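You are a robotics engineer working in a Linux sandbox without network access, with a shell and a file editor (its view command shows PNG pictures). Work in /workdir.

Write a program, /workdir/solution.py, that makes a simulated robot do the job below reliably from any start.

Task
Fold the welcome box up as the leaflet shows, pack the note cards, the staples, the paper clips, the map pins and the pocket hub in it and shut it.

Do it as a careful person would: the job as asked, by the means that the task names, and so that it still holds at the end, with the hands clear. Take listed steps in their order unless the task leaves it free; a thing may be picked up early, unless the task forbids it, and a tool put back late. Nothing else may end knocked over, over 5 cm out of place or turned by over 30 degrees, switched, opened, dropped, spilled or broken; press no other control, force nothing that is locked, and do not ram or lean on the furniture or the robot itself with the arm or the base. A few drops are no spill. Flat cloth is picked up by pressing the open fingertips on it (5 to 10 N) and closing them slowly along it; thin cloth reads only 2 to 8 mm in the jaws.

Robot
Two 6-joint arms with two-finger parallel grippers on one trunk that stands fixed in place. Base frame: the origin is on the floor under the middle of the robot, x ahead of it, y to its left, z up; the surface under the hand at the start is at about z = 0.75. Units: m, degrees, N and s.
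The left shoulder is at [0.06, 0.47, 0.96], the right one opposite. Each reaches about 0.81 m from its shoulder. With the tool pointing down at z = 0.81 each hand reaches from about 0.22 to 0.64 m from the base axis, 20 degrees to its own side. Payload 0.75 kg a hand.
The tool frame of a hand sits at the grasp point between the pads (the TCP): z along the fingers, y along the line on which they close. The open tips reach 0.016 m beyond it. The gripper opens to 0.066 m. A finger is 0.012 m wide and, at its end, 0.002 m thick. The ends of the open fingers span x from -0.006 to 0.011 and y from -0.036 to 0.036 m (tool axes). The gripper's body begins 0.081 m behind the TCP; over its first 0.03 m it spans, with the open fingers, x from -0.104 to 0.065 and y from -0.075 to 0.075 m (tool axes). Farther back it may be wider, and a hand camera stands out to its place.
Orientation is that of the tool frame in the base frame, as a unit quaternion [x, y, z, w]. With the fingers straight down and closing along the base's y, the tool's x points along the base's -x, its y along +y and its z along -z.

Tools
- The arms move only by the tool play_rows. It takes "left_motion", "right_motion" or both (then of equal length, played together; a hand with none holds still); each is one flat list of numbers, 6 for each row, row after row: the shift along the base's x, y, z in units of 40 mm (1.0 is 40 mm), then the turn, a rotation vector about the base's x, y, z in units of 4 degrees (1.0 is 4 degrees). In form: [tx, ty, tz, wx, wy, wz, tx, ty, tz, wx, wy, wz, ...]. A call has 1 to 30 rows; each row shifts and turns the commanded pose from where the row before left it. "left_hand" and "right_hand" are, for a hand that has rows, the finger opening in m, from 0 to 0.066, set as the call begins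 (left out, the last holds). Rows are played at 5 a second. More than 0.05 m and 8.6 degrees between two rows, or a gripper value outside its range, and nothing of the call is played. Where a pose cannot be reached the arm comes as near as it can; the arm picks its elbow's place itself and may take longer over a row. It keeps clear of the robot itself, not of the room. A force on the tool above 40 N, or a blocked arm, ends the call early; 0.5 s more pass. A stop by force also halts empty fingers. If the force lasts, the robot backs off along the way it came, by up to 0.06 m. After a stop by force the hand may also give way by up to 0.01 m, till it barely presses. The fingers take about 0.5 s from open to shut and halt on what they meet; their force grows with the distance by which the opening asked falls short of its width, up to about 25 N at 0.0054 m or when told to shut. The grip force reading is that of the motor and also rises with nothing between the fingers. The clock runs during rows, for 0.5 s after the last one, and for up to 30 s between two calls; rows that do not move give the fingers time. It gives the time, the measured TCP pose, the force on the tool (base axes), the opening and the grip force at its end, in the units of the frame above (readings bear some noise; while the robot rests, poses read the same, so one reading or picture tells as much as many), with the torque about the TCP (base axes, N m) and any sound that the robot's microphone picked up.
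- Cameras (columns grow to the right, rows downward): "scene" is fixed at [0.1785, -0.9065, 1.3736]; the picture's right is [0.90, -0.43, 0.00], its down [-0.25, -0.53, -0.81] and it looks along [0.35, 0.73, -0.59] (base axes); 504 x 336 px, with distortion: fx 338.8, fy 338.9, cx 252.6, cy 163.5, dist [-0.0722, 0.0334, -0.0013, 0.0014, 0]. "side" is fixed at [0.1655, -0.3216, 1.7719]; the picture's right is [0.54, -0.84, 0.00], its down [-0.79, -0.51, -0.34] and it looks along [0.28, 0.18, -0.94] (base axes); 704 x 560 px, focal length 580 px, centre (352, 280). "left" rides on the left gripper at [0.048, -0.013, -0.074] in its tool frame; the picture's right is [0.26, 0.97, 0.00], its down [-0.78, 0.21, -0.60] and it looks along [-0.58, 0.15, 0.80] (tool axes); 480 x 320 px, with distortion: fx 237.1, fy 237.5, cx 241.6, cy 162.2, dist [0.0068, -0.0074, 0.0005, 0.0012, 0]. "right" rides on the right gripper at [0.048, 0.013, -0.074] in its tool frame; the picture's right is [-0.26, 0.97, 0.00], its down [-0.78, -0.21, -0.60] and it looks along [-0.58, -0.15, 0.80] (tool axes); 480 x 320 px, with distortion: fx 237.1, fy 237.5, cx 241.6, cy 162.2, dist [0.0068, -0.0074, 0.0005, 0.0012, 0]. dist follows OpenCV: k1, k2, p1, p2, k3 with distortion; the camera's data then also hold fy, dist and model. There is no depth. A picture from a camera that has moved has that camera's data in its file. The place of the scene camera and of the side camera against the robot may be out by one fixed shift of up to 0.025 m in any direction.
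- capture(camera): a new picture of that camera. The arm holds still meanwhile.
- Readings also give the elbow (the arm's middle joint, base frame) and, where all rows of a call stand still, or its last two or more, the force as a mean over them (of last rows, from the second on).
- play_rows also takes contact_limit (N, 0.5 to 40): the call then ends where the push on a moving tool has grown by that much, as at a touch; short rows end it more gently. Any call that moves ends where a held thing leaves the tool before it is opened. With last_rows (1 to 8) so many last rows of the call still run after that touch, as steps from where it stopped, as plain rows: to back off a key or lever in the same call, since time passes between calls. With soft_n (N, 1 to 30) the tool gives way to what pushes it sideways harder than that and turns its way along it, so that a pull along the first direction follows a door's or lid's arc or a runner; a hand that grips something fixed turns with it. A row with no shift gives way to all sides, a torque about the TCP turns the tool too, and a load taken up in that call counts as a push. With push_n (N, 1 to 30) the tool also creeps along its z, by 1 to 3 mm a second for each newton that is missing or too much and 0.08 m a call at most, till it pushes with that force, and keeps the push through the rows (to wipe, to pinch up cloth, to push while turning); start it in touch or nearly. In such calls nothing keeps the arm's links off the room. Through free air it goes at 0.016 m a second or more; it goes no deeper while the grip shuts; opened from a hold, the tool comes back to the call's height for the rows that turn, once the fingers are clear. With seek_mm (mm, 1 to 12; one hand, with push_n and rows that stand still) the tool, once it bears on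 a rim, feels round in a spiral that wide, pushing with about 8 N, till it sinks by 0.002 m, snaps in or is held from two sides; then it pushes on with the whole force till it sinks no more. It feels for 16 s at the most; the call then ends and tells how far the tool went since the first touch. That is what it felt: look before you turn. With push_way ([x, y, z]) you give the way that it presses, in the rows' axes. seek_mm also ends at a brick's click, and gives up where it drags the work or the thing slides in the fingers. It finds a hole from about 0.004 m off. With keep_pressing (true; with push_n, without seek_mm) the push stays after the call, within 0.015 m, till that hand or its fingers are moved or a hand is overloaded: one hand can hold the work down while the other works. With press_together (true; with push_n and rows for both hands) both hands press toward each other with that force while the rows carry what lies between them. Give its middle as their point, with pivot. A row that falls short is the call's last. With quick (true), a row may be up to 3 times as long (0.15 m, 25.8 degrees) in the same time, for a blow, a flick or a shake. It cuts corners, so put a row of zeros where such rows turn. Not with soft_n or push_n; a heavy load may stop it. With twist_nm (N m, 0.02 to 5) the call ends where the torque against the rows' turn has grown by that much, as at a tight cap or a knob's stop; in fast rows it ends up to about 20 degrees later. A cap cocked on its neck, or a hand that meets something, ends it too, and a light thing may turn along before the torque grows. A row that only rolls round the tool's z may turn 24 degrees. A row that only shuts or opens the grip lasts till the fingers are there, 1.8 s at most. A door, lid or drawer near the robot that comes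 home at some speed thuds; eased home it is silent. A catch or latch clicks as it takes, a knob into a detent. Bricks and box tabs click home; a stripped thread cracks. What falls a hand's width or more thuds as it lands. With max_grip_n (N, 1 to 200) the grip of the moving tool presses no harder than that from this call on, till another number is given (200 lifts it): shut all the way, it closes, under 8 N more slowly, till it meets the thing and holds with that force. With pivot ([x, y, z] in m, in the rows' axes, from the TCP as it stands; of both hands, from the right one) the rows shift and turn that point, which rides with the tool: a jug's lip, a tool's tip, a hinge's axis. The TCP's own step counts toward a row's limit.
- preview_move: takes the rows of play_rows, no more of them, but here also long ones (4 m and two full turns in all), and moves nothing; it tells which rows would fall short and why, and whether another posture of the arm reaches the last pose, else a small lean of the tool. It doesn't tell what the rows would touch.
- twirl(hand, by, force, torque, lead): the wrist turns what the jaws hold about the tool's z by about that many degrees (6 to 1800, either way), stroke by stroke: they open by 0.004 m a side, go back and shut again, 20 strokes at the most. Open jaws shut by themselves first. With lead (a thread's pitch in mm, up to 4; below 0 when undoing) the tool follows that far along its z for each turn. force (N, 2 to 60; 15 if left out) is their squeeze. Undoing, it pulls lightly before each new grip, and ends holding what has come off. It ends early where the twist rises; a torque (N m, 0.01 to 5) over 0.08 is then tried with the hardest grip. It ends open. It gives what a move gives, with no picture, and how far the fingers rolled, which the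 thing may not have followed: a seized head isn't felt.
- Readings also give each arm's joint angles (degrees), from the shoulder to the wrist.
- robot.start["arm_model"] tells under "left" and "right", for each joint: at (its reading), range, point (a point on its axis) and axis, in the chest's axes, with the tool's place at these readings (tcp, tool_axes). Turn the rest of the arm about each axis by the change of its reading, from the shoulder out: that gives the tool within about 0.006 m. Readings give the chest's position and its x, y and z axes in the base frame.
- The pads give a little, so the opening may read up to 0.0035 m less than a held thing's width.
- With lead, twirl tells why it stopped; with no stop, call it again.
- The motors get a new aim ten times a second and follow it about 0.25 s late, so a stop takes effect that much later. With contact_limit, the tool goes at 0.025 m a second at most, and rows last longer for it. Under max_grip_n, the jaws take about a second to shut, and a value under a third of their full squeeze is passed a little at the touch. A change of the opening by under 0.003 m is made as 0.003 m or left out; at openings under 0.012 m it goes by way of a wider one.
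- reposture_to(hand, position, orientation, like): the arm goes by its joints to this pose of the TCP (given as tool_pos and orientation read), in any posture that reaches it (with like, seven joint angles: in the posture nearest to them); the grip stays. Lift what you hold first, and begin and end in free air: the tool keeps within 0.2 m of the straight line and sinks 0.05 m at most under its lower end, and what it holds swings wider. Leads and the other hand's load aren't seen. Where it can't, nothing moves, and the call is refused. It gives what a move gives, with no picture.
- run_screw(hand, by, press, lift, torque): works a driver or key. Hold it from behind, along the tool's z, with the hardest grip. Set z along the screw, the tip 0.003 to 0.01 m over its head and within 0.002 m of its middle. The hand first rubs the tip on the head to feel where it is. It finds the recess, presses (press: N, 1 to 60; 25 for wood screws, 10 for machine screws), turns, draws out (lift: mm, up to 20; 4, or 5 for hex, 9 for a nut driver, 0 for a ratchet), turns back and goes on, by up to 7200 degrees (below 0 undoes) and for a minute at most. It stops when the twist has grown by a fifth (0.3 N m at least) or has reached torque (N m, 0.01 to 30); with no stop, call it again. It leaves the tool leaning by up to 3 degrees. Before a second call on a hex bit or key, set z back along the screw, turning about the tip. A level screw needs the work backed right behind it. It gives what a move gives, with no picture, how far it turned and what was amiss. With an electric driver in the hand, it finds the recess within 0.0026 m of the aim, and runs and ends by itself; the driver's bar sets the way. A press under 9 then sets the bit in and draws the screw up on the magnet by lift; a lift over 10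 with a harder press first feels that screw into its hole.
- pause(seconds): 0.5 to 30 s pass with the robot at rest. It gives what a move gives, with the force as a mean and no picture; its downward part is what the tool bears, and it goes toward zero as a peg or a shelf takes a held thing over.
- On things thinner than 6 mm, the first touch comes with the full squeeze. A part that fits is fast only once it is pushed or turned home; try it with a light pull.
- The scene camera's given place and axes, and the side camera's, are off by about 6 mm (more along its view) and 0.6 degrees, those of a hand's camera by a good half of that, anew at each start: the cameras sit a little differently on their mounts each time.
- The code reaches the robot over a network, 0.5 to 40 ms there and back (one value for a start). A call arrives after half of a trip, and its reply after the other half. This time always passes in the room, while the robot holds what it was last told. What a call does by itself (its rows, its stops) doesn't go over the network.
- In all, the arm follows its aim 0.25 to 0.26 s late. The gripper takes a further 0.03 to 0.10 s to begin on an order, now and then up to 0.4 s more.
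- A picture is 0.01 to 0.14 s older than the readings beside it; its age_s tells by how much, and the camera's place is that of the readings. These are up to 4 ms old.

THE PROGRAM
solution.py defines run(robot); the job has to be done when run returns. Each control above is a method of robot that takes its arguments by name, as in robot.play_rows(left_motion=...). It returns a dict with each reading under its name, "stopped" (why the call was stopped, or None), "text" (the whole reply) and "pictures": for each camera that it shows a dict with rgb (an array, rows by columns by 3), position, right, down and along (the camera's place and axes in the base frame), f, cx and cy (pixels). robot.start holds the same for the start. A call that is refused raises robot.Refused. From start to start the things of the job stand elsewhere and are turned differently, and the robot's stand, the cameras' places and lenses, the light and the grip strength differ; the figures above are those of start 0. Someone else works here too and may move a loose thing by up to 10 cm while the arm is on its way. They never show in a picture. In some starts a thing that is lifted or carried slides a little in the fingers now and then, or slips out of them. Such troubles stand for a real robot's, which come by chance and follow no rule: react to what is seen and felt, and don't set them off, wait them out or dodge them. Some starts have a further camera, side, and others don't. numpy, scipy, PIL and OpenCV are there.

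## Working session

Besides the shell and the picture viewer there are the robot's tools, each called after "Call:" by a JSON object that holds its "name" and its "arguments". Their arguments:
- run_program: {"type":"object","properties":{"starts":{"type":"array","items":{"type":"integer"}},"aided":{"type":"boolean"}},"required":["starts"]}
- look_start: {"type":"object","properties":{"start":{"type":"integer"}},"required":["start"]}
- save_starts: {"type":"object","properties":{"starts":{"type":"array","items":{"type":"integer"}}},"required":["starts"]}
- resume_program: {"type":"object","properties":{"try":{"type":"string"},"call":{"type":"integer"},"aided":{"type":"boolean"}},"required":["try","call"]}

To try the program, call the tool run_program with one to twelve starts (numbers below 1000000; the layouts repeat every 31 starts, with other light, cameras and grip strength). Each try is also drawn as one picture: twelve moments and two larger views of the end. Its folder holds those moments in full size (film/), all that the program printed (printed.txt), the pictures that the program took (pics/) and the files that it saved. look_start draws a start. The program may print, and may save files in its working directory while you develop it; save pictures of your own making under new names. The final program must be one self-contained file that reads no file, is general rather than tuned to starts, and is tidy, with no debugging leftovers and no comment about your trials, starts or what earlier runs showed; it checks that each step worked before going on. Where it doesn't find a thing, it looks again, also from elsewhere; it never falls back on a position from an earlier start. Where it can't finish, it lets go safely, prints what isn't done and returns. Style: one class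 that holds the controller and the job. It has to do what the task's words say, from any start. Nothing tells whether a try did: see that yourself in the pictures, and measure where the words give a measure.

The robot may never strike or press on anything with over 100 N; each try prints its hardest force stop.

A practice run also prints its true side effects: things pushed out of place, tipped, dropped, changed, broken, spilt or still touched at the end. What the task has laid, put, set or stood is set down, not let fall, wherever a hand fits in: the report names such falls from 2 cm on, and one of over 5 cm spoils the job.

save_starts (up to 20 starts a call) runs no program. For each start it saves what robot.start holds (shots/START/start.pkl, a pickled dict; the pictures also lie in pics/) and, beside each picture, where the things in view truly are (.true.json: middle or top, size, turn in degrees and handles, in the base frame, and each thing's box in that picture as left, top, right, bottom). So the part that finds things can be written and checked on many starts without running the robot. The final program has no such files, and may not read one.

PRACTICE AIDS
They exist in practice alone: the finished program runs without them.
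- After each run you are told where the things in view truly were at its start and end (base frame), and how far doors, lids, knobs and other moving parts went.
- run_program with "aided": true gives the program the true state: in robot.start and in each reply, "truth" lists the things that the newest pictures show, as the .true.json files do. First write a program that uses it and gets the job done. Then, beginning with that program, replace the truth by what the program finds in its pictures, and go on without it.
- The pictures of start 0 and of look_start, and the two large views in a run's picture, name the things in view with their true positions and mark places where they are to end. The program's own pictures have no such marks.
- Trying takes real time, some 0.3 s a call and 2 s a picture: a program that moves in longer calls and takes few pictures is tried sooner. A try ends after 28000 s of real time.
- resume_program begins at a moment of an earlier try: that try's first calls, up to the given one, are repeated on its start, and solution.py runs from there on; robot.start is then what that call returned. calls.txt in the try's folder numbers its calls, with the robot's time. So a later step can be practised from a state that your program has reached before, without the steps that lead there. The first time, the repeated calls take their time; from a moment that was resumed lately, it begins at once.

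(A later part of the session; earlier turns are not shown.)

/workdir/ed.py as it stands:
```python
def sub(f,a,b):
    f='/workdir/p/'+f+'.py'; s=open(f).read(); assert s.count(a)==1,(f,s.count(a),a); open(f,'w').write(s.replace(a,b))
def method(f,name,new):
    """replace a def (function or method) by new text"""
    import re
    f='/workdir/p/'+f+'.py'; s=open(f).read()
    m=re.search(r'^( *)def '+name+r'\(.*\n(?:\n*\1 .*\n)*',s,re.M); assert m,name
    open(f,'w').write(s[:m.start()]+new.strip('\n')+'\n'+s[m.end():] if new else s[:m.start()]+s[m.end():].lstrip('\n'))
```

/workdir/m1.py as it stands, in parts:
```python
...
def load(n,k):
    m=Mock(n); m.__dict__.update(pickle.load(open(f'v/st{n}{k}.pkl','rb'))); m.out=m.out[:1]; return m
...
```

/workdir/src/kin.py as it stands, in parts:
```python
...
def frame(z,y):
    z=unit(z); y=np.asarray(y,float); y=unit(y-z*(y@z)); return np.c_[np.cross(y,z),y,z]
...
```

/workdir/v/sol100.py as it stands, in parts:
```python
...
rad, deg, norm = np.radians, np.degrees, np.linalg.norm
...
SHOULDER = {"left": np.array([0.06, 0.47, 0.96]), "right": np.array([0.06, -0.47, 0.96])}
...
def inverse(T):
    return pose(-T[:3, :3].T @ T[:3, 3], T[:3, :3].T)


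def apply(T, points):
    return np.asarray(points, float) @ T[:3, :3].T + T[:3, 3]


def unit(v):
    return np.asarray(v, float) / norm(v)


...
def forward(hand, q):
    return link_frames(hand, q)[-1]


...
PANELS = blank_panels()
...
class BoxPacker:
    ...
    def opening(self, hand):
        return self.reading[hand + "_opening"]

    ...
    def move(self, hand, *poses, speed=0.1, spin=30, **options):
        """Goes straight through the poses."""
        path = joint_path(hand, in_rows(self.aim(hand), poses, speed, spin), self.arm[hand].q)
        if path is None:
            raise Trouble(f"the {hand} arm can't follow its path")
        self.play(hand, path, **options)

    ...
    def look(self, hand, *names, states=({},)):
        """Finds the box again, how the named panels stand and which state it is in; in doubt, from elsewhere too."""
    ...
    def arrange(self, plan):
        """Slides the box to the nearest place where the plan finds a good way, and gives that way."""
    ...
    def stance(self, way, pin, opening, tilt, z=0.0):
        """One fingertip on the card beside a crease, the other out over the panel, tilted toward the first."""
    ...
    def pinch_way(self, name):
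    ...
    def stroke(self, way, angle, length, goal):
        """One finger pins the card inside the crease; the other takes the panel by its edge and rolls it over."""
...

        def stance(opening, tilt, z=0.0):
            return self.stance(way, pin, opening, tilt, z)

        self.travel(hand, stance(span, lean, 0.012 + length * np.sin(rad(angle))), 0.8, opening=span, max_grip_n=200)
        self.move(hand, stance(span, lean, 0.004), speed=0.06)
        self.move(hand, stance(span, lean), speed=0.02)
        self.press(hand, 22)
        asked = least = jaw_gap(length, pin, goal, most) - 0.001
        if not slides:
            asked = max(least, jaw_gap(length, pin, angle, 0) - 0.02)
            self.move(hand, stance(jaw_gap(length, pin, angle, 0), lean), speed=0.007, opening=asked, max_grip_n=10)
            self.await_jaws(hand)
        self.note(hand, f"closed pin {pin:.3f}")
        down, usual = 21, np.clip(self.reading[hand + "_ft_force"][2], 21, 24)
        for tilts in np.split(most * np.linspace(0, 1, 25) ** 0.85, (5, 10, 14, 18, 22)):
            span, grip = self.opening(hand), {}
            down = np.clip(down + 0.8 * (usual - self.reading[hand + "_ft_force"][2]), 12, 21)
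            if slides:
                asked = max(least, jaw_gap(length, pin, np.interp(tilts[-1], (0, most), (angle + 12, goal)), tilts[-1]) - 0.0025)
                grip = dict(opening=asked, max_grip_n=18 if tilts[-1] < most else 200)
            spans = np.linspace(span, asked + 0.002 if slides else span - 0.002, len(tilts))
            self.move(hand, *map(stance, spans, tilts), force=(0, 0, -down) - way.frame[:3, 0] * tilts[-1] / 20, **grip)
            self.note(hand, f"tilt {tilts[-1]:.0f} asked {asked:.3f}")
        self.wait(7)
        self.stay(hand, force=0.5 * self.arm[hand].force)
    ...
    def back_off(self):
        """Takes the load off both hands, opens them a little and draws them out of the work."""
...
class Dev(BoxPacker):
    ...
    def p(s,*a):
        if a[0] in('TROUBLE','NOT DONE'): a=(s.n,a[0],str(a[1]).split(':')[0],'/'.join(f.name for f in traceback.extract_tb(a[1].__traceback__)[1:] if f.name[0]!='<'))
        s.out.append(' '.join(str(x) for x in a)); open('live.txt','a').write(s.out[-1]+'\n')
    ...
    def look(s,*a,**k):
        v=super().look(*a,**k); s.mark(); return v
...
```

```bash
cd /workdir && cat > t27.py <<'E'
import pickle,sys,glob,re
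from lib import *
for r in sorted(glob.glob(f'runs/{sys.argv[1]}*')):
    C=pickle.load(open(r+'/calls.pkl','rb')); L=pickle.load(open(r+'/log.pkl','rb'))
    groups=[]; cur=[]
    for c in C:
        if any(w[0]=='stroke' for w in c['where']): cur.append(c)
        elif cur and c['control']=='capture': groups.append((cur,c['n'])); cur=[]
    print(r[-2:])
    for g,n in groups:
        e=[e for e in L if int(e['tag'])==n][0]; name=e['track']['names'][0]
        prev=[e for e in L if int(e['tag'])<g[0]['n']][-1]['truth'][name]['now']; now=e['truth'][name]['now']
        if prev>float(sys.argv[2]): continue
        h=[h for h in SHOULDER if any(c[h]['ff'].any() for c in g)][0]
        P=[c for c in g if c[h]['ff'][2]<-11.5]
        print(' ',n,h[0],''.join(w[0] for w in name.split()),f'{prev:.0f}>{now:.0f}',*[f"{c[h]['op']*1000:.0f}/{c[h]['F'][2]:.0f}/{c[h]['g']:.0f}"+('|' if c['where'][-1][0]=='await_jaws' else '') for c in P])
E
python3 t27.py 100 12
```

```text
31
  69 r ls 0>0 66/22/0 61/22/6 61/20/8| 52/19/0 40/19/0 38/25/0 38/21/0 38/24/0 38/20/0 38/21/0
  91 r ls 0>0 65/21/0 59/19/3 58/21/8| 58/22/8| 57/17/8 40/18/0 39/25/0 39/24/0 38/24/0 38/24/0 38/23/0
  112 r ls 0>0 66/23/0 58/19/8 58/20/8| 56/16/8 42/18/0 41/27/0 41/23/0 40/20/0 40/22/0 40/24/0
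  134 r ls 0>1 66/26/0 61/21/4 60/22/8| 60/23/8| 60/17/8 42/18/0 40/27/0 40/22/0 40/25/0 38/23/0 38/24/0
  155 r ls 1>1 66/20/0 62/19/3 60/21/8| 60/21/8| 38/22/0 36/22/0 36/22/0 35/23/0 35/22/0 35/19/0 35/21/0
  176 r ls 1>26 65/21/0 59/15/5 58/18/8| 57/18/8 56/20/8 55/22/8 52/20/7 49/22/7 45/23/6 45/24/8
  274 r rs 0>0 66/26/0 61/25/5 58/26/8| 58/26/8| 58/22/8 40/21/0 39/26/0 38/26/0 38/27/0 38/24/0 38/24/0
  296 r rs 0>3 65/21/0 58/20/6 56/24/8| 56/21/9| 55/24/8 40/17/0 38/26/0 38/22/0 38/22/0 38/23/0 38/23/0
  318 r rs 3>28 66/20/0 57/18/4 56/20/8| 56/20/8| 55/22/8 54/21/8 52/23/8 49/20/6 47/23/8 45/20/8 45/20/8
  509 r wt -0>1 65/23/0 55/16/4 54/17/4| 53/16/0 51/17/0 51/20/0 50/22/0 50/25/0 50/25/0 50/24/0
63
  69 r ls 0>10 65/23/0 61/19/9 61/22/9| 60/19/8 58/18/10 41/18/0 39/26/0 39/24/0 38/23/0 38/23/0
  90 r ls 10>33 65/21/0 58/15/9 58/18/9| 56/18/8 54/19/10 53/21/9 50/24/9 48/19/8 44/22/11 44/25/10
  179 r rs 0>25 65/24/0 52/20/4 52/21/8| 50/21/9 50/25/10 49/21/8 49/22/9 48/25/9 44/19/9 44/19/9
  368 r wt -0>12 65/23/0 60/22/9 60/22/9| 58/18/10 58/20/9 57/20/7 56/26/5 53/5/0 50/21/0 50/26/0 50/25/0
  505 r llw 0>32 65/23/0 53/17/10 53/18/10| 52/15/9 50/27/9 47/15/7 43/21/7 42/27/10 41/21/6 41/21/6
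  586 r rlw 0>39 66/23/0 55/22/6 53/24/10| 53/24/10| 52/26/10 50/25/9 49/26/8 48/24/9 46/25/9 44/23/8 44/23/8
  650 r lf 0>34 66/24/0 54/29/9 51/26/8| 50/28/8| 48/21/10 47/26/10 46/26/10 45/24/9 43/26/9 42/24/8 42/25/9
64
  71 r rs 0>32 66/26/0 57/25/7 57/25/10| 56/26/10 55/24/8 54/26/10 53/24/9 51/25/9 50/26/8 50/24/9
  161 r ls 0>4 65/21/0 60/19/9 60/19/10| 58/17/8 41/21/0 41/19/0 40/26/0 40/21/0 40/23/0 40/23/0
  182 r ls 4>29 65/21/0 62/19/8 62/18/9| 60/15/9 58/18/9 55/16/8 50/20/8 46/21/8 44/23/9 44/23/9
  431 r wt -0>22 65/21/0 61/18/9 61/19/9| 60/17/8 59/19/8 58/19/8 56/22/6 54/22/5 54/23/5 54/22/5
  566 r llw 0>41 65/19/0 59/18/9 59/18/9| 58/16/9 56/20/9 54/22/9 51/21/8 48/25/8 46/23/8 46/24/10
  645 r rlw 0>41 65/22/0 57/24/9 56/23/9| 55/28/10 54/25/9 52/22/10 49/26/8 47/24/8 45/24/9 45/24/9
  712 r lf 0>36 66/25/0 56/24/7 53/24/8| 50/28/9| 50/26/9| 50/22/9 48/23/9 47/28/8 46/24/9 44/25/9 43/26/9 43/25/9
66
  69 r ls 0>0 66/21/0 61/20/9 61/20/9| 43/16/0 41/21/0 41/24/0 40/24/0 40/20/0 40/22/0 40/22/0
  90 r ls 0>2 65/21/0 60/21/8 60/23/9| 59/20/8 42/24/0 41/25/0 41/25/0 41/23/0 41/24/0 41/23/0
  110 r ls 2>3 65/24/0 63/23/8 63/22/9| 62/19/9 41/22/0 40/25/0 40/26/0 40/22/0 39/22/0 39/22/0
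  131 r ls 3>26 66/20/0 60/20/7 60/22/9| 59/18/8 58/23/9 57/24/8 54/23/8 51/22/7 44/21/8 44/22/9
  222 r rs 0>4 66/22/0 59/19/6 59/22/9| 58/18/9 41/18/0 40/24/0 40/22/0 39/23/0 39/24/0 39/25/0
  243 r rs 4>29 66/22/0 61/22/9 61/22/9| 60/20/8 59/21/8 57/27/9 53/19/8 51/24/8 46/21/5 44/22/9
  433 r wt -0>22 65/20/0 60/19/8 60/19/8| 59/18/8 58/19/8 56/18/8 55/20/6 54/24/3 54/22/2 54/22/2
67
  69 r ls 0>3 65/21/0 58/17/8 58/18/9| 55/17/9 41/18/0 39/24/0 39/22/0 39/21/0 38/23/0 38/23/0
  90 r ls 3>29 65/21/0 58/19/10 58/20/10| 57/18/9 56/19/10 53/20/8 49/21/8 45/23/8 45/25/9 45/26/9
  179 r rs 0>24 66/27/0 59/27/4 56/27/9| 56/27/9| 55/24/8 54/25/9 53/26/9 52/25/8 50/26/10 41/1/0 39/15/0 39/16/0
  371 r wt -0>9 65/23/0 58/20/7 58/22/9| 57/18/8 57/21/7 56/20/5 55/27/2 50/22/0 50/20/0 50/22/0
68
  68 r ls 0>26 65/21/0 60/18/10 60/20/9| 59/19/8 58/20/9 56/18/8 53/20/7 48/20/8 44/24/10 44/30/9
  179 r rs 0>32 66/18/0 56/21/9 56/24/9| 55/23/9 55/24/8 54/24/9 52/27/8 51/23/8 50/27/8 49/23/8
  358 r wt -0>12 66/21/0 57/19/9 57/22/9| 56/17/8 56/16/6 55/20/4 54/29/2 52/18/4 52/21/0 52/22/0
69
  67 r ls 0>0 66/21/0 61/21/9 61/21/10| 59/19/9 43/21/0 42/21/0 42/28/0 42/20/0 42/24/0 42/22/0
  88 r ls 0>5 66/22/0 58/19/7 58/20/10| 57/18/8 44/21/0 40/19/0 39/27/0 39/22/0 39/22/0 39/21/0
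  109 r ls 5>30 66/21/0 61/19/9 61/20/9| 59/19/10 57/20/9 52/17/7 46/21/6 45/25/9 45/21/9 45/22/8
  194 r rs 0>0 66/20/0 60/20/9 60/24/9| 50/20/0 41/20/0 39/24/0 39/26/0 39/24/0 39/24/0 39/25/0
  215 r rs 0>0 66/22/0 62/24/9 62/24/10| 45/20/0 40/26/0 39/27/0 39/24/0 38/26/0 38/23/0 38/24/0
  236 r rs 0>0 66/23/0 62/23/9 62/24/10| 45/21/0 40/25/0 40/26/0 39/26/0 39/25/0 39/24/0 39/22/0
  257 r rs 0>0 66/26/0 62/24/10 62/24/9| 43/19/0 38/26/0 38/26/0 37/24/0 37/27/0 37/24/0 37/23/0
  278 r rs 0>3 65/21/0 60/24/9 60/21/9| 59/22/8 43/16/0 39/24/0 38/24/0 38/21/0 38/21/0 38/21/0
  299 r rs 3>27 66/20/0 60/25/9 60/23/8| 59/24/8 57/22/8 55/24/8 53/25/8 51/23/8 46/22/5 44/21/9
  495 r wt -0>9 65/20/0 56/18/4 56/19/9| 55/17/7 54/18/5 54/18/3 53/28/1 51/20/0 50/21/0 50/22/0
71
  79 r ls 0>9 65/21/0 56/16/5 55/18/9| 55/19/9| 52/19/9 51/22/9 42/22/0 41/28/0 41/20/0 41/24/0 41/22/0
  100 r ls 9>33 65/21/0 60/17/9 60/20/9| 58/17/8 55/16/8 48/19/6 45/21/8 45/24/8 44/23/8 44/24/9
  202 r rs 0>27 65/22/0 54/21/2 50/23/9| 50/20/8| 49/24/9 48/20/8 48/23/9 47/25/9 44/21/7 44/24/10 44/24/10
  404 r wt -0>8 66/21/0 58/18/8 58/19/10| 57/18/10 56/19/8 56/21/6 55/28/3 52/18/0 51/22/0 51/22/0
72
  79 r ls 0>3 66/22/0 59/19/10 59/22/9| 58/17/8 41/22/0 40/18/0 39/24/0 38/25/0 38/20/0 38/21/0
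  100 r ls 3>29 66/20/0 61/18/9 61/21/9| 60/18/10 59/20/8 57/20/8 51/17/8 48/23/8 44/24/10 44/26/10
  189 r rs 0>28 66/24/0 61/26/6 58/24/9| 58/25/10| 57/26/9 56/26/9 55/25/7 54/25/9 52/25/9 44/4/0 38/18/0 38/19/0
  386 r wt -0>20 65/22/0 59/20/10 59/21/9| 59/16/10 58/18/7 57/20/5 56/24/4 54/22/4 54/0/24 53/25/24 53/26/24
  492 r llw 0>21 66/20/0 54/17/8 53/16/10| 52/18/9 51/16/9 49/26/9 42/16/6 36/21/0 35/26/0 35/25/0
  564 r rlw 0>42 66/22/0 58/26/9 58/28/10| 56/20/10 54/27/10 52/25/8 50/26/10 47/23/10 45/27/10 45/26/9
  627 r lf 0>40 65/20/0 56/24/7 56/24/10| 55/24/9 54/24/9 52/26/9 50/26/9 47/24/9 45/26/8 45/27/8
73
  70 r ls 0>7 66/26/0 59/26/0 58/26/8| 58/26/8| 57/27/8 46/17/0 40/27/0 37/28/0 37/24/0 37/24/0 38/23/0
  91 r ls 7>41 65/22/0 60/26/8 60/25/8| 58/25/8 57/27/8 56/22/8 54/26/8 52/24/8 50/26/8 50/23/8
  174 r rs 0>27 66/20/0 60/19/8 60/20/8| 59/16/8 58/19/9 56/20/8 54/27/8 51/17/7 47/23/8 45/25/8
  353 r wt -0>22 65/24/0 61/18/6 60/23/8| 60/18/8 58/18/8 58/23/8 56/24/7 55/24/6 54/24/5 54/25/5
```

```bash
cd /workdir && cat > t28.py <<'E'
import pickle,sys,glob,re
from lib import *
rows=[]
for r in sorted(glob.glob(f'runs/{sys.argv[1]}*')):
    C=pickle.load(open(r+'/calls.pkl','rb')); L=pickle.load(open(r+'/log.pkl','rb'))
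    groups=[]; cur=[]
    for c in C:
        if any(w[0]=='stroke' for w in c['where']): cur.append(c)
        elif cur and c['control']=='capture': groups.append((cur,c['n'])); cur=[]
    for g,n in groups:
        e=[e for e in L if int(e['tag'])==n][0]; name=e['track']['names'][0]
        prev=[e for e in L if int(e['tag'])<g[0]['n']][-1]['truth'][name]['now']; now=e['truth'][name]['now']
        if prev>float(sys.argv[2]): continue
        h=[h for h in SHOULDER if any(c[h]['ff'].any() for c in g)][0]
        P=[c for c in g if c[h]['ff'][2]<-11.5]
        Fr=e['track']['place']@PANELS[name].crease
        rad_=unit((Fr[:3,3]-SHOULDER[h])*(1,1,0))@Fr[:3,0]
        k=max(i for i,c in enumerate(P) if c['where'][-1][0]=='await_jaws')
        def tilt(q):
            z=Fr[:3,:3].T@forward(h,q)[:3,2]; return deg(np.arctan2(z[0],-z[2]))
        rows.append((rad_,' '.join([r[-2:],''.join(w[0] for w in name.split()).ljust(3),f'{now:2.0f} rad {rad_:4.1f}',*[f"| {c[h]['op']*1000:.0f} t{tilt(c[h]['q']):4.1f} M{np.array(c[h]['M'])@Fr[:3,1]:5.2f} Fx{np.array(c[h]['F'])@Fr[:3,0]:3.0f}" for c in (P[0],P[k],P[k+1])]])))
for r in sorted(rows): print(r[1])
E
python3 t28.py 100 1.5
```

```text
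73 ls   7 rad -1.0 | 66 t-3.1 M-0.93 Fx -1 | 58 t-2.7 M 0.64 Fx  4 | 57 t10.9 M 0.74 Fx 12
64 rlw 41 rad -0.9 | 65 t-2.7 M-0.76 Fx -1 | 56 t-2.7 M 0.46 Fx  3 | 55 t11.3 M 0.73 Fx 10
63 rlw 39 rad -0.9 | 66 t-3.4 M-0.81 Fx -2 | 53 t-2.9 M 0.11 Fx  2 | 52 t10.9 M 0.76 Fx 10
72 rlw 42 rad -0.8 | 66 t-2.4 M-0.63 Fx -1 | 58 t-2.2 M 0.65 Fx  4 | 56 t11.6 M 0.67 Fx  6
64 rs  32 rad -0.6 | 66 t-3.1 M-0.93 Fx -2 | 57 t-2.7 M-0.16 Fx  5 | 56 t10.7 M 0.70 Fx 10
72 rs  28 rad -0.6 | 66 t-2.6 M-0.80 Fx  1 | 58 t-2.6 M 0.69 Fx  3 | 57 t10.7 M 0.74 Fx  8
68 rs  32 rad -0.5 | 66 t-3.0 M-0.53 Fx -3 | 56 t-2.8 M 0.53 Fx  1 | 55 t11.1 M 0.76 Fx  6
67 rs  24 rad -0.5 | 66 t-2.9 M-0.94 Fx -1 | 56 t-2.8 M 0.85 Fx  2 | 55 t10.9 M 0.72 Fx  7
72 lf  40 rad -0.3 | 65 t-2.5 M-0.45 Fx  0 | 56 t-2.6 M 0.71 Fx  1 | 55 t11.1 M 0.71 Fx  6
69 rs   0 rad -0.2 | 66 t-2.5 M-0.62 Fx  1 | 60 t-2.6 M 0.40 Fx  1 | 50 t10.5 M 0.43 Fx  1
69 rs   0 rad -0.2 | 66 t 0.0 M 0.70 Fx  1 | 62 t 0.1 M 0.80 Fx  0 | 45 t 9.8 M 0.50 Fx -0
69 rs   0 rad -0.2 | 66 t-0.2 M 0.79 Fx  1 | 62 t-0.3 M 0.72 Fx  0 | 45 t 9.5 M 0.49 Fx  0
69 rs   3 rad -0.2 | 65 t-2.4 M-0.64 Fx -2 | 60 t-2.5 M 0.38 Fx  2 | 59 t11.0 M 0.78 Fx  2
69 rs   0 rad -0.2 | 66 t-0.3 M 0.93 Fx  0 | 62 t-0.3 M 0.80 Fx  0 | 43 t 9.7 M 0.46 Fx -2
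63 lf  34 rad -0.1 | 66 t-3.2 M-0.85 Fx  0 | 50 t-2.9 M 0.09 Fx  5 | 48 t10.2 M 0.47 Fx  8
64 lf  36 rad -0.1 | 66 t-2.8 M-0.76 Fx -0 | 50 t-2.6 M 0.68 Fx  4 | 50 t10.6 M 0.52 Fx  8
31 rs   0 rad -0.0 | 66 t-2.4 M-0.11 Fx  2 | 58 t-2.6 M 0.80 Fx  0 | 58 t10.6 M 0.80 Fx  3
31 rs   3 rad -0.0 | 65 t-2.8 M-0.76 Fx -2 | 56 t-2.8 M 0.43 Fx  1 | 55 t10.3 M 0.77 Fx  5
63 rs  25 rad  0.0 | 65 t-3.2 M-0.68 Fx -2 | 52 t-3.1 M 0.09 Fx  3 | 50 t10.0 M 0.68 Fx  6
71 rs  27 rad  0.0 | 65 t-3.3 M-0.66 Fx -1 | 50 t-3.0 M 0.22 Fx  5 | 49 t10.3 M 0.64 Fx  7
66 ls   2 rad  0.1 | 65 t-2.5 M-0.61 Fx  0 | 60 t-2.7 M 0.54 Fx  1 | 59 t10.2 M 0.65 Fx  4
66 ls   0 rad  0.1 | 66 t-2.5 M 0.55 Fx  0 | 61 t-2.5 M 0.65 Fx  1 | 43 t10.2 M 0.20 Fx -0
66 rs   4 rad  0.3 | 66 t-2.8 M-0.62 Fx -1 | 59 t-2.6 M 0.24 Fx  1 | 58 t10.0 M 0.69 Fx  5
73 wt  22 rad  0.4 | 65 t-2.5 M-0.27 Fx -1 | 60 t-2.5 M 0.68 Fx  2 | 60 t10.9 M 0.48 Fx  5
31 ls  26 rad  0.5 | 65 t-2.8 M-0.61 Fx -1 | 58 t-2.8 M 0.23 Fx  2 | 57 t10.2 M 0.49 Fx  5
31 ls   1 rad  0.5 | 66 t-0.0 M 0.05 Fx  0 | 60 t-0.1 M 0.08 Fx  0 | 38 t 9.5 M 0.46 Fx -3
31 ls   1 rad  0.5 | 66 t-2.5 M-0.20 Fx  1 | 60 t-2.6 M 0.32 Fx  2 | 60 t10.6 M 0.59 Fx  7
31 ls   0 rad  0.5 | 66 t-3.0 M-0.69 Fx -0 | 58 t-2.8 M 0.19 Fx  3 | 56 t 9.9 M 0.52 Fx  7
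31 ls   0 rad  0.5 | 66 t-2.4 M 0.73 Fx  1 | 61 t-2.6 M 0.61 Fx  1 | 52 t10.2 M 0.33 Fx  3
31 ls   0 rad  0.5 | 65 t-2.8 M-0.70 Fx -4 | 58 t-2.8 M 0.35 Fx  2 | 57 t10.6 M 0.60 Fx  5
63 ls  10 rad  0.6 | 65 t-2.4 M 0.64 Fx  2 | 61 t-2.4 M 0.51 Fx -0 | 60 t10.8 M 0.69 Fx  5
63 llw 32 rad  0.6 | 65 t-3.2 M-0.72 Fx -4 | 53 t-2.9 M 0.30 Fx  3 | 52 t10.5 M 0.50 Fx  7
64 llw 41 rad  0.6 | 65 t-2.6 M-0.62 Fx -1 | 59 t-2.5 M 0.41 Fx  3 | 58 t10.7 M 0.51 Fx  5
67 ls   3 rad  0.6 | 65 t-3.0 M-0.60 Fx -2 | 58 t-2.7 M 0.36 Fx  3 | 55 t10.0 M 0.59 Fx  6
71 wt   8 rad  0.7 | 66 t-3.3 M-0.69 Fx -2 | 58 t-2.5 M-0.11 Fx  4 | 57 t10.3 M 0.45 Fx  6
72 llw 21 rad  0.7 | 66 t-3.4 M-0.65 Fx -2 | 53 t-3.0 M 0.19 Fx  4 | 52 t10.2 M 0.60 Fx  5
69 ls   5 rad  0.7 | 66 t-3.2 M-0.71 Fx -4 | 58 t-2.8 M 0.15 Fx  2 | 57 t10.0 M 0.63 Fx  7
69 ls   0 rad  0.7 | 66 t-3.1 M-0.60 Fx -2 | 61 t-2.8 M 0.27 Fx  2 | 59 t10.1 M 0.69 Fx  7
68 wt  12 rad  0.7 | 66 t-2.9 M-0.61 Fx -1 | 57 t-2.5 M 0.46 Fx  3 | 56 t10.0 M 0.47 Fx  8
63 wt  12 rad  0.7 | 65 t-2.4 M-0.24 Fx -3 | 60 t-2.6 M 0.75 Fx  2 | 58 t10.9 M 0.57 Fx  5
69 wt   9 rad  0.7 | 65 t-3.0 M-0.61 Fx -0 | 56 t-2.8 M 0.32 Fx  1 | 55 t10.4 M 0.49 Fx  8
67 wt   9 rad  0.7 | 65 t-2.8 M-0.76 Fx -3 | 58 t-2.7 M 0.56 Fx  6 | 57 t10.4 M 0.55 Fx  8
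68 ls  26 rad  0.8 | 65 t-2.9 M-0.63 Fx -0 | 60 t-2.7 M 0.41 Fx  4 | 59 t 9.9 M 0.65 Fx  8
64 ls   4 rad  0.8 | 65 t-2.5 M 0.20 Fx  4 | 60 t-2.6 M 0.53 Fx  2 | 58 t10.2 M 0.59 Fx  6
31 wt   1 rad  0.8 | 65 t-3.7 M-0.66 Fx -5 | 54 t-2.9 M-0.39 Fx  7 | 53 t 9.1 M 0.44 Fx  9
66 wt  22 rad  0.8 | 65 t-2.6 M-0.60 Fx -1 | 60 t-2.3 M 0.45 Fx  4 | 59 t10.6 M 0.52 Fx  9
72 wt  20 rad  0.8 | 65 t-2.8 M-0.65 Fx -3 | 59 t-2.3 M 0.50 Fx  4 | 59 t10.2 M 0.55 Fx  8
73 rs  27 rad  0.8 | 66 t-2.7 M-0.69 Fx -3 | 60 t-2.8 M 0.59 Fx  3 | 59 t10.1 M 0.67 Fx  9
64 wt  22 rad  0.8 | 65 t-2.7 M-0.57 Fx  1 | 61 t-2.5 M 0.53 Fx  7 | 60 t10.4 M 0.54 Fx 10
72 ls   3 rad  0.8 | 66 t-2.9 M-0.77 Fx -4 | 59 t-2.7 M 0.66 Fx  6 | 58 t10.3 M 0.68 Fx  8
71 ls   9 rad  0.8 | 65 t-3.9 M-0.63 Fx -1 | 55 t-2.9 M-0.01 Fx  5 | 52 t 9.4 M 0.57 Fx  8
```

```bash
cd /workdir
python3 - <<'E'
from ed import *
sub('4job',"""        for tilts in np.split(most * np.linspace(0, 1, 25) ** 0.85, (5, 10, 14, 18, 22)):
            span, grip = self.opening(hand), {}
""","""        parts = np.split(most * np.linspace(0, 1, 25) ** 0.85, (5, 10, 14, 18, 22))
        if angle < 12 and self.V.parts:
            parts = self.V.parts
        for i, tilts in enumerate(parts):
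            span, grip = self.opening(hand), dict(max_grip_n=self.V.G[i]) if angle < 12 and i < len(self.V.G) and self.V.G[i] else {}
""")
sub('4job',"opening=asked, max_grip_n=10)","opening=asked, max_grip_n=self.V.G0)")
E
cat > p/x.py <<'E'
STATE=('100_start31',48)
def job(d):
    import os
    k=0
    while True:
        try: os.mkdir(f'/workdir/v/cnt/{k}'); break
        except FileExistsError: k+=1
    fast=[[3,9,16,23,29,33],[37,41,44],[47,50]]
    d.V=[Rec(parts=fast,G0=10,G=[]),Rec(parts=None,G0=10,G=[15,0,10]),Rec(parts=fast,G0=10,G=[15,10]),Rec(parts=fast,G0=14,G=[0,10])][k]
    d.p('variant',k)
    for name in ('left side','right side','wall top'):
        length = apply(inverse(PANELS[name].crease), np.c_[PANELS[name].outline, PANELS[name].outline[:, 0]])[:, 0].max()+0.047*(name=='wall top')
        way=d.arrange(lambda: d.pinch_way(name))
        try: d.stroke(way,0,length,159)
        except Trouble as t: d.back_off()
        d.rescue=True; d.angle[name]=15; d.look(way.hand,name)
E
./mk; rm -rf v/cnt; mkdir v/cnt; sed -i "s/prev=\[e for e in L if int(e\['tag'\])<g\[0\]\['n'\]\]\[-1\]\['truth'\]\[name\]\['now'\]/prev=([0]+[e['truth'][name]['now'] for e in L if int(e['tag'])<g[0]['n'] and name in e['truth']])[-1]/" t27.py t28.py
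```

```text
(no output)
```

Call:
{"name": "resume_program", "arguments": {"try": "100_start31", "call": 48, "aided": true}}

```text
start 31: the program ran to its end; ended at 178 s after 18 calls; force stops 0; side effects: none; picture: runs/101_start31/film.png
truly, at the start (base frame, m): welcome box middle [0.347, -0.19, 0.751], turned 152.0 degrees; note cards middle [0.362, 0.132, 0.763], turned 91.0 degrees; welcome box inside top [0.346, -0.191, 0.753], turned 152.0 degrees; staples middle [0.447, 0.101, 0.762], turned 176.0 degrees; paper clips middle [0.447, 0.167, 0.764], turned -179.0 degrees; map pins middle [0.544, 0.094, 0.764], turned 174.0 degrees; pocket hub middle [0.544, 0.162, 0.762], turned -180.0 degrees; welcome box front wall middle [0.396, -0.096, 0.751], turned to -0.0 degrees (shut 90.0, open 0.0); welcome box wall top middle [0.409, -0.072, 0.751], turned to -0.0 degrees (shut 90.0, open 0.0); welcome box right front ear middle [0.286, -0.036, 0.751], turned to -0.0 degrees (shut 90.0, open 0.0); welcome box right side middle [0.236, -0.131, 0.751], turned to 0.0 degrees (shut 90.0, open 0.0); welcome box inner wall middle [0.422, -0.048, 0.751], turned to -0.0 degrees (shut 90.0, open 0.0); welcome box left front ear middle [0.508, -0.154, 0.751], turned to -0.0 degrees (shut 90.0, open 0.0); welcome box back wall middle [0.297, -0.283, 0.751], turned to -0.0 degrees (shut 90.0, open 0.0); welcome box left side middle [0.458, -0.249, 0.751], turned to 0.0 degrees (shut 90.0, open 0.0); welcome box right back ear middle [0.187, -0.224, 0.751], turned to 0.0 degrees (shut 90.0, open 0.0)
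truly, at the end (base frame, m): welcome box middle [0.344, -0.19, 0.752], turned 152.0 degrees; note cards middle [0.362, 0.132, 0.763], turned 91.0 degrees; welcome box inside top [0.343, -0.191, 0.753], turned 152.0 degrees; staples middle [0.447, 0.101, 0.762], turned 176.0 degrees; paper clips middle [0.447, 0.167, 0.764], turned -179.0 degrees; map pins middle [0.544, 0.094, 0.764], turned 174.0 degrees; pocket hub middle [0.544, 0.162, 0.762], turned -180.0 degrees; welcome box left side middle [0.455, -0.249, 0.752], turned to 0.1 degrees (shut 90.0, open 0.0); welcome box front wall middle [0.394, -0.096, 0.752], turned to 0.5 degrees (shut 90.0, open 0.0); welcome box back wall middle [0.295, -0.283, 0.752], turned to 0.0 degrees (shut 90.0, open 0.0); welcome box left front ear middle [0.505, -0.154, 0.752], turned to 0.0 degrees (shut 90.0, open 0.0); welcome box left back ear middle [0.406, -0.341, 0.752], turned to 0.3 degrees (shut 90.0, open 0.0); welcome box wall top middle [0.407, -0.072, 0.752], turned to -0.0 degrees (shut 90.0, open 0.0); goods tray middle [0.46, 0.129, 0.754], turned 88.0 degrees; welcome box inner wall middle [0.419, -0.048, 0.752], turned to -0.0 degrees (shut 90.0, open 0.0); welcome box right side middle [0.233, -0.131, 0.752], turned to 0.0 degrees (shut 90.0, open 0.0)
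truly, parts that move: welcome box front wall turns from 90 (shut) to 0 (open) degrees: -0 at the start, -0 to 0.5 on the way, 0.5 at the end; welcome box wall top turns from 90 (shut) to 0 (open) degrees: -0 at the start, -0 to -0 on the way, -0 at the end; welcome box right front ear turns from 90 (shut) to 0 (open) degrees: -0 at the start, -0 to -0 on the way, -0 at the end; welcome box right side turns from 90 (shut) to 0 (open) degrees: 0 at the start, 0 to 0 on the way, 0 at the end; welcome box inner wall turns from 90 (shut) to 0 (open) degrees: -0 at the start, -0 to -0 on the way, -0 at the end; welcome box left front ear turns from 90 (shut) to 0 (open) degrees: -0 at the start, -0 to -0 on the way, 0 at the end; welcome box back wall turns from 90 (shut) to 0 (open) degrees: -0 at the start, -0 to -0 on the way, 0 at the end; welcome box left side turns from 90 (shut) to 0 (open) degrees: 0 at the start, 0 to 0.1 on the way, 0.1 at the end
```

Call:
{"name": "resume_program", "arguments": {"try": "100_start31", "call": 48, "aided": true}}

```text
start 31: the program ran to its end; ended at 182 s after 21 calls; force stops 0; side effects: none; picture: runs/102_start31/film.png
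truly, at the start (base frame, m): welcome box middle [0.347, -0.19, 0.751], turned 152.0 degrees; note cards middle [0.362, 0.132, 0.763], turned 91.0 degrees; welcome box inside top [0.346, -0.191, 0.753], turned 152.0 degrees; staples middle [0.447, 0.101, 0.762], turned 176.0 degrees; paper clips middle [0.447, 0.167, 0.764], turned -179.0 degrees; map pins middle [0.544, 0.094, 0.764], turned 174.0 degrees; pocket hub middle [0.544, 0.162, 0.762], turned -180.0 degrees; welcome box front wall middle [0.396, -0.096, 0.751], turned to -0.0 degrees (shut 90.0, open 0.0); welcome box wall top middle [0.409, -0.072, 0.751], turned to -0.0 degrees (shut 90.0, open 0.0); welcome box right front ear middle [0.286, -0.036, 0.751], turned to -0.0 degrees (shut 90.0, open 0.0); welcome box right side middle [0.236, -0.131, 0.751], turned to 0.0 degrees (shut 90.0, open 0.0); welcome box inner wall middle [0.422, -0.048, 0.751], turned to -0.0 degrees (shut 90.0, open 0.0); welcome box left front ear middle [0.508, -0.154, 0.751], turned to -0.0 degrees (shut 90.0, open 0.0); welcome box back wall middle [0.297, -0.283, 0.751], turned to -0.0 degrees (shut 90.0, open 0.0); welcome box left side middle [0.458, -0.249, 0.751], turned to 0.0 degrees (shut 90.0, open 0.0); welcome box right back ear middle [0.187, -0.224, 0.751], turned to 0.0 degrees (shut 90.0, open 0.0)
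truly, at the end (base frame, m): welcome box middle [0.346, -0.189, 0.752], turned 152.0 degrees; note cards middle [0.362, 0.132, 0.763], turned 91.0 degrees; welcome box inside top [0.345, -0.191, 0.753], turned 152.0 degrees; staples middle [0.447, 0.101, 0.762], turned 176.0 degrees; paper clips middle [0.447, 0.167, 0.764], turned -179.0 degrees; map pins middle [0.544, 0.094, 0.764], turned 174.0 degrees; pocket hub middle [0.544, 0.162, 0.762], turned -180.0 degrees; welcome box left side middle [0.457, -0.248, 0.752], turned to 0.1 degrees (shut 90.0, open 0.0); welcome box front wall middle [0.395, -0.096, 0.752], turned to 0.0 degrees (shut 90.0, open 0.0); welcome box back wall middle [0.296, -0.283, 0.751], turned to -0.0 degrees (shut 90.0, open 0.0); welcome box left back ear middle [0.407, -0.341, 0.752], turned to 0.1 degrees (shut 90.0, open 0.0); welcome box left front ear middle [0.507, -0.153, 0.752], turned to 0.0 degrees (shut 90.0, open 0.0); welcome box wall top middle [0.408, -0.072, 0.752], turned to -0.0 degrees (shut 90.0, open 0.0); goods tray middle [0.46, 0.129, 0.754], turned 88.0 degrees; welcome box inner wall middle [0.421, -0.048, 0.752], turned to -0.0 degrees (shut 90.0, open 0.0); welcome box right side middle [0.235, -0.13, 0.752], turned to 0.0 degrees (shut 90.0, open 0.0)
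truly, parts that move: welcome box front wall turns from 90 (shut) to 0 (open) degrees: -0 at the start, -0 to -0 on the way, 0 at the end; welcome box wall top turns from 90 (shut) to 0 (open) degrees: -0 at the start, -0 to -0 on the way, -0 at the end; welcome box right front ear turns from 90 (shut) to 0 (open) degrees: -0 at the start, -0 to -0 on the way, -0 at the end; welcome box right side turns from 90 (shut) to 0 (open) degrees: 0 at the start, 0 to 0 on the way, 0 at the end; welcome box inner wall turns from 90 (shut) to 0 (open) degrees: -0 at the start, -0 to -0 on the way, -0 at the end; welcome box left front ear turns from 90 (shut) to 0 (open) degrees: -0 at the start, -0 to -0 on the way, 0 at the end; welcome box back wall turns from 90 (shut) to 0 (open) degrees: -0 at the start, -0 to -0 on the way, -0 at the end; welcome box left side turns from 90 (shut) to 0 (open) degrees: 0 at the start, 0 to 0.1 on the way, 0.1 at the end
```

Call:
{"name": "resume_program", "arguments": {"try": "100_start31", "call": 48, "aided": true}}

```text
start 31: the program ran to its end; ended at 178 s after 18 calls; force stops 0; side effects: none; picture: runs/103_start31/film.png
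truly, at the start (base frame, m): welcome box middle [0.347, -0.19, 0.751], turned 152.0 degrees; note cards middle [0.362, 0.132, 0.763], turned 91.0 degrees; welcome box inside top [0.346, -0.191, 0.753], turned 152.0 degrees; staples middle [0.447, 0.101, 0.762], turned 176.0 degrees; paper clips middle [0.447, 0.167, 0.764], turned -179.0 degrees; map pins middle [0.544, 0.094, 0.764], turned 174.0 degrees; pocket hub middle [0.544, 0.162, 0.762], turned -180.0 degrees; welcome box front wall middle [0.396, -0.096, 0.751], turned to -0.0 degrees (shut 90.0, open 0.0); welcome box wall top middle [0.409, -0.072, 0.751], turned to -0.0 degrees (shut 90.0, open 0.0); welcome box right front ear middle [0.286, -0.036, 0.751], turned to -0.0 degrees (shut 90.0, open 0.0); welcome box right side middle [0.236, -0.131, 0.751], turned to 0.0 degrees (shut 90.0, open 0.0); welcome box inner wall middle [0.422, -0.048, 0.751], turned to -0.0 degrees (shut 90.0, open 0.0); welcome box left front ear middle [0.508, -0.154, 0.751], turned to -0.0 degrees (shut 90.0, open 0.0); welcome box back wall middle [0.297, -0.283, 0.751], turned to -0.0 degrees (shut 90.0, open 0.0); welcome box left side middle [0.458, -0.249, 0.751], turned to 0.0 degrees (shut 90.0, open 0.0); welcome box right back ear middle [0.187, -0.224, 0.751], turned to 0.0 degrees (shut 90.0, open 0.0)
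truly, at the end (base frame, m): welcome box middle [0.343, -0.188, 0.752], turned 151.0 degrees; note cards middle [0.362, 0.132, 0.763], turned 91.0 degrees; welcome box inside top [0.342, -0.19, 0.753], turned 151.0 degrees; staples middle [0.447, 0.101, 0.762], turned 176.0 degrees; paper clips middle [0.447, 0.167, 0.764], turned -179.0 degrees; map pins middle [0.544, 0.094, 0.764], turned 174.0 degrees; pocket hub middle [0.544, 0.162, 0.762], turned -180.0 degrees; welcome box left side middle [0.453, -0.248, 0.752], turned to 0.0 degrees (shut 90.0, open 0.0); welcome box front wall middle [0.394, -0.095, 0.752], turned to 0.0 degrees (shut 90.0, open 0.0); welcome box back wall middle [0.292, -0.281, 0.752], turned to 0.0 degrees (shut 90.0, open 0.0); welcome box left front ear middle [0.505, -0.154, 0.752], turned to 0.0 degrees (shut 90.0, open 0.0); welcome box left back ear middle [0.403, -0.34, 0.752], turned to 0.1 degrees (shut 90.0, open 0.0); welcome box wall top middle [0.407, -0.071, 0.752], turned to -0.0 degrees (shut 90.0, open 0.0); goods tray middle [0.46, 0.129, 0.754], turned 88.0 degrees; welcome box inner wall middle [0.42, -0.047, 0.752], turned to -0.0 degrees (shut 90.0, open 0.0); welcome box right side middle [0.233, -0.128, 0.752], turned to 0.0 degrees (shut 90.0, open 0.0)
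truly, parts that move: welcome box front wall turns from 90 (shut) to 0 (open) degrees: -0 at the start, -0 to -0 on the way, 0 at the end; welcome box wall top turns from 90 (shut) to 0 (open) degrees: -0 at the start, -0 to -0 on the way, -0 at the end; welcome box right front ear turns from 90 (shut) to 0 (open) degrees: -0 at the start, -0 to -0 on the way, -0 at the end; welcome box right side turns from 90 (shut) to 0 (open) degrees: 0 at the start, 0 to 0 on the way, 0 at the end; welcome box inner wall turns from 90 (shut) to 0 (open) degrees: -0 at the start, -0 to -0 on the way, -0 at the end; welcome box left front ear turns from 90 (shut) to 0 (open) degrees: -0 at the start, -0 to -0 on the way, 0 at the end; welcome box back wall turns from 90 (shut) to 0 (open) degrees: -0 at the start, -0 to -0 on the way, 0 at the end; welcome box left side turns from 90 (shut) to 0 (open) degrees: 0 at the start, 0 to 0.1 on the way, 0 at the end
```

```bash
cd /workdir && for r in 101 102 103; do python3 t27.py $r 12; done
```

```text
31
  66 r ls 0>0 66/23/0 62/21/8 62/21/8| 39/23/0 38/28/0 38/22/0 38/22/0
31
  69 r ls 0>0 66/22/0 61/22/8 61/22/8| 41/20/0 39/21/0 39/24/0 38/21/0 38/25/0 38/21/0 38/22/0
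31
  66 r ls 0>0 66/22/0 61/20/8 61/22/8| 40/20/0 38/27/0 38/24/0 38/24/0
```

```bash
cd /workdir && cat runs/101*/out.txt; for r in 101 102 103; do python3 t28.py $r 12; done
```

```text
variant 0
66 look r  65 0.95 err -0.1 0.0 -0.0 @ 0.344 -0.19 152 
EXC Trouble('there is no place where the hands get at the box') job:1781 arrange:1029
real 28 cpu 2 sim 178.2 calls 66
31 ls   0 rad  0.5 | 66 t-2.4 M 0.38 Fx  2 | 62 t-2.6 M 0.58 Fx  1 | 39 t30.9 M 0.23 Fx  2
31 ls   0 rad  0.5 | 66 t-2.5 M 0.62 Fx  1 | 61 t-2.4 M 0.69 Fx -1 | 41 t10.1 M 0.40 Fx -1
31 ls   0 rad  0.5 | 66 t-2.5 M 0.49 Fx -0 | 61 t-2.6 M 0.69 Fx  1 | 40 t31.1 M 0.18 Fx  2
```

```bash
cd /workdir && python3 - <<'E'
from ed import *
sub('4job',"""        asked = least = jaw_gap""","""        for _ in range(5 if lean else 0):                 # beside a flat panel the outer fingertip has to bear on the table
            if self.reading[hand + "_moment"] @ way.frame[:3, 1] > -0.4:
                lean -= 0.5
                self.move(hand, stance(span, lean))
        asked = least = jaw_gap""")
E
sed -i "s/('left side','right side','wall top')/('left side','wall top')/" p/x.py
./mk; rm -rf v/cnt; mkdir v/cnt
```

```text
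(no output)
```

Call:
{"name": "resume_program", "arguments": {"try": "100_start31", "call": 48, "aided": true}}

```text
start 31: the program ran to its end; ended at 245 s after 49 calls; force stops 0; side effects: none; picture: runs/104_start31/film.png
truly, at the start (base frame, m): welcome box middle [0.347, -0.19, 0.751], turned 152.0 degrees; note cards middle [0.362, 0.132, 0.763], turned 91.0 degrees; welcome box inside top [0.346, -0.191, 0.753], turned 152.0 degrees; staples middle [0.447, 0.101, 0.762], turned 176.0 degrees; paper clips middle [0.447, 0.167, 0.764], turned -179.0 degrees; map pins middle [0.544, 0.094, 0.764], turned 174.0 degrees; pocket hub middle [0.544, 0.162, 0.762], turned -180.0 degrees; welcome box front wall middle [0.396, -0.096, 0.751], turned to -0.0 degrees (shut 90.0, open 0.0); welcome box wall top middle [0.409, -0.072, 0.751], turned to -0.0 degrees (shut 90.0, open 0.0); welcome box right front ear middle [0.286, -0.036, 0.751], turned to -0.0 degrees (shut 90.0, open 0.0); welcome box right side middle [0.236, -0.131, 0.751], turned to 0.0 degrees (shut 90.0, open 0.0); welcome box inner wall middle [0.422, -0.048, 0.751], turned to -0.0 degrees (shut 90.0, open 0.0); welcome box left front ear middle [0.508, -0.154, 0.751], turned to -0.0 degrees (shut 90.0, open 0.0); welcome box back wall middle [0.297, -0.283, 0.751], turned to -0.0 degrees (shut 90.0, open 0.0); welcome box left side middle [0.458, -0.249, 0.751], turned to 0.0 degrees (shut 90.0, open 0.0); welcome box right back ear middle [0.187, -0.224, 0.751], turned to 0.0 degrees (shut 90.0, open 0.0)
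truly, at the end (base frame, m): welcome box middle [0.335, -0.475, 0.752], turned 145.0 degrees; note cards middle [0.362, 0.132, 0.763], turned 91.0 degrees; welcome box inside top [0.334, -0.476, 0.753], turned 145.0 degrees; staples middle [0.447, 0.101, 0.762], turned 176.0 degrees; paper clips middle [0.447, 0.167, 0.764], turned -179.0 degrees; map pins middle [0.544, 0.094, 0.764], turned 174.0 degrees; pocket hub middle [0.544, 0.162, 0.762], turned -180.0 degrees; welcome box inner wall middle [0.426, -0.346, 0.762], turned to 15.5 degrees (shut 90.0, open 0.0); welcome box front wall middle [0.396, -0.388, 0.752], turned to -0.1 degrees (shut 90.0, open 0.0); welcome box wall top middle [0.412, -0.366, 0.752], turned to 8.0 degrees (shut 90.0, open 0.0); welcome box left front ear middle [0.5, -0.459, 0.752], turned to 0.0 degrees (shut 90.0, open 0.0); welcome box left side middle [0.438, -0.547, 0.752], turned to 0.1 degrees (shut 90.0, open 0.0); welcome box right front ear middle [0.294, -0.315, 0.752], turned to 0.0 degrees (shut 90.0, open 0.0); welcome box right side middle [0.233, -0.403, 0.752], turned to 0.1 degrees (shut 90.0, open 0.0); box leaflet middle [0.717, -0.397, 0.883], turned -94.0 degrees; welcome box back wall middle [0.274, -0.561, 0.751], turned to 0.0 degrees (shut 90.0, open 0.0)
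truly, parts that move: welcome box front wall turns from 90 (shut) to 0 (open) degrees: -0 at the start, -0.1 to -0 on the way, -0.1 at the end; welcome box wall top turns from 90 (shut) to 0 (open) degrees: -0 at the start, -0 to 25 on the way, 8 at the end; welcome box right front ear turns from 90 (shut) to 0 (open) degrees: -0 at the start, -0 to -0 on the way, 0 at the end; welcome box right side turns from 90 (shut) to 0 (open) degrees: 0 at the start, 0 to 0.1 on the way, 0.1 at the end; welcome box inner wall turns from 90 (shut) to 0 (open) degrees: -0 at the start, -0 to 35.4 on the way, 15.5 at the end; welcome box left front ear turns from 90 (shut) to 0 (open) degrees: -0 at the start, -0 to -0 on the way, 0 at the end; welcome box back wall turns from 90 (shut) to 0 (open) degrees: -0 at the start, -0 to -0 on the way, 0 at the end; welcome box left side turns from 90 (shut) to 0 (open) degrees: 0 at the start, 0 to 0.1 on the way, 0.1 at the end
```

Call:
{"name": "resume_program", "arguments": {"try": "100_start31", "call": 48, "aided": true}}

```text
start 31: the program ran to its end; ended at 249 s after 57 calls; force stops 1, the hardest at 40 N; side effects: none; picture: runs/105_start31/film.png
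truly, at the start (base frame, m): welcome box middle [0.347, -0.19, 0.751], turned 152.0 degrees; note cards middle [0.362, 0.132, 0.763], turned 91.0 degrees; welcome box inside top [0.346, -0.191, 0.753], turned 152.0 degrees; staples middle [0.447, 0.101, 0.762], turned 176.0 degrees; paper clips middle [0.447, 0.167, 0.764], turned -179.0 degrees; map pins middle [0.544, 0.094, 0.764], turned 174.0 degrees; pocket hub middle [0.544, 0.162, 0.762], turned -180.0 degrees; welcome box front wall middle [0.396, -0.096, 0.751], turned to -0.0 degrees (shut 90.0, open 0.0); welcome box wall top middle [0.409, -0.072, 0.751], turned to -0.0 degrees (shut 90.0, open 0.0); welcome box right front ear middle [0.286, -0.036, 0.751], turned to -0.0 degrees (shut 90.0, open 0.0); welcome box right side middle [0.236, -0.131, 0.751], turned to 0.0 degrees (shut 90.0, open 0.0); welcome box inner wall middle [0.422, -0.048, 0.751], turned to -0.0 degrees (shut 90.0, open 0.0); welcome box left front ear middle [0.508, -0.154, 0.751], turned to -0.0 degrees (shut 90.0, open 0.0); welcome box back wall middle [0.297, -0.283, 0.751], turned to -0.0 degrees (shut 90.0, open 0.0); welcome box left side middle [0.458, -0.249, 0.751], turned to 0.0 degrees (shut 90.0, open 0.0); welcome box right back ear middle [0.187, -0.224, 0.751], turned to 0.0 degrees (shut 90.0, open 0.0)
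truly, at the end (base frame, m): welcome box middle [0.351, -0.425, 0.752], turned 147.0 degrees; note cards middle [0.362, 0.132, 0.763], turned 91.0 degrees; welcome box inside top [0.35, -0.426, 0.753], turned 147.0 degrees; staples middle [0.447, 0.101, 0.762], turned 176.0 degrees; paper clips middle [0.447, 0.167, 0.764], turned -179.0 degrees; map pins middle [0.544, 0.094, 0.764], turned 174.0 degrees; pocket hub middle [0.544, 0.162, 0.762], turned -180.0 degrees; welcome box front wall middle [0.408, -0.336, 0.752], turned to -0.1 degrees (shut 90.0, open 0.0); welcome box wall top middle [0.423, -0.313, 0.752], turned to -0.8 degrees (shut 90.0, open 0.0); welcome box left front ear middle [0.515, -0.402, 0.752], turned to -0.1 degrees (shut 90.0, open 0.0); welcome box inner wall middle [0.438, -0.29, 0.752], turned to 1.7 degrees (shut 90.0, open 0.0); welcome box left side middle [0.457, -0.493, 0.752], turned to 0.2 degrees (shut 90.0, open 0.0); box leaflet middle [0.717, -0.397, 0.883], turned -94.0 degrees; welcome box right front ear middle [0.304, -0.267, 0.752], turned to 0.0 degrees (shut 90.0, open 0.0); welcome box right side middle [0.245, -0.357, 0.752], turned to 0.0 degrees (shut 90.0, open 0.0); welcome box back wall middle [0.294, -0.514, 0.752], turned to 0.1 degrees (shut 90.0, open 0.0)
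truly, parts that move: welcome box front wall turns from 90 (shut) to 0 (open) degrees: -0 at the start, -0.9 to 0.1 on the way, -0.1 at the end; welcome box wall top turns from 90 (shut) to 0 (open) degrees: -0 at the start, -2.4 to 8.7 on the way, -0.8 at the end; welcome box right front ear turns from 90 (shut) to 0 (open) degrees: -0 at the start, -0 to 0.1 on the way, 0 at the end; welcome box right side turns from 90 (shut) to 0 (open) degrees: 0 at the start, 0 to 0.1 on the way, 0 at the end; welcome box inner wall turns from 90 (shut) to 0 (open) degrees: -0 at the start, -0 to 15.2 on the way, 1.7 at the end; welcome box left front ear turns from 90 (shut) to 0 (open) degrees: -0 at the start, -0.1 to -0 on the way, -0.1 at the end; welcome box back wall turns from 90 (shut) to 0 (open) degrees: -0 at the start, -0 to 0.2 on the way, 0.1 at the end; welcome box left side turns from 90 (shut) to 0 (open) degrees: 0 at the start, 0 to 0.2 on the way, 0.2 at the end
```

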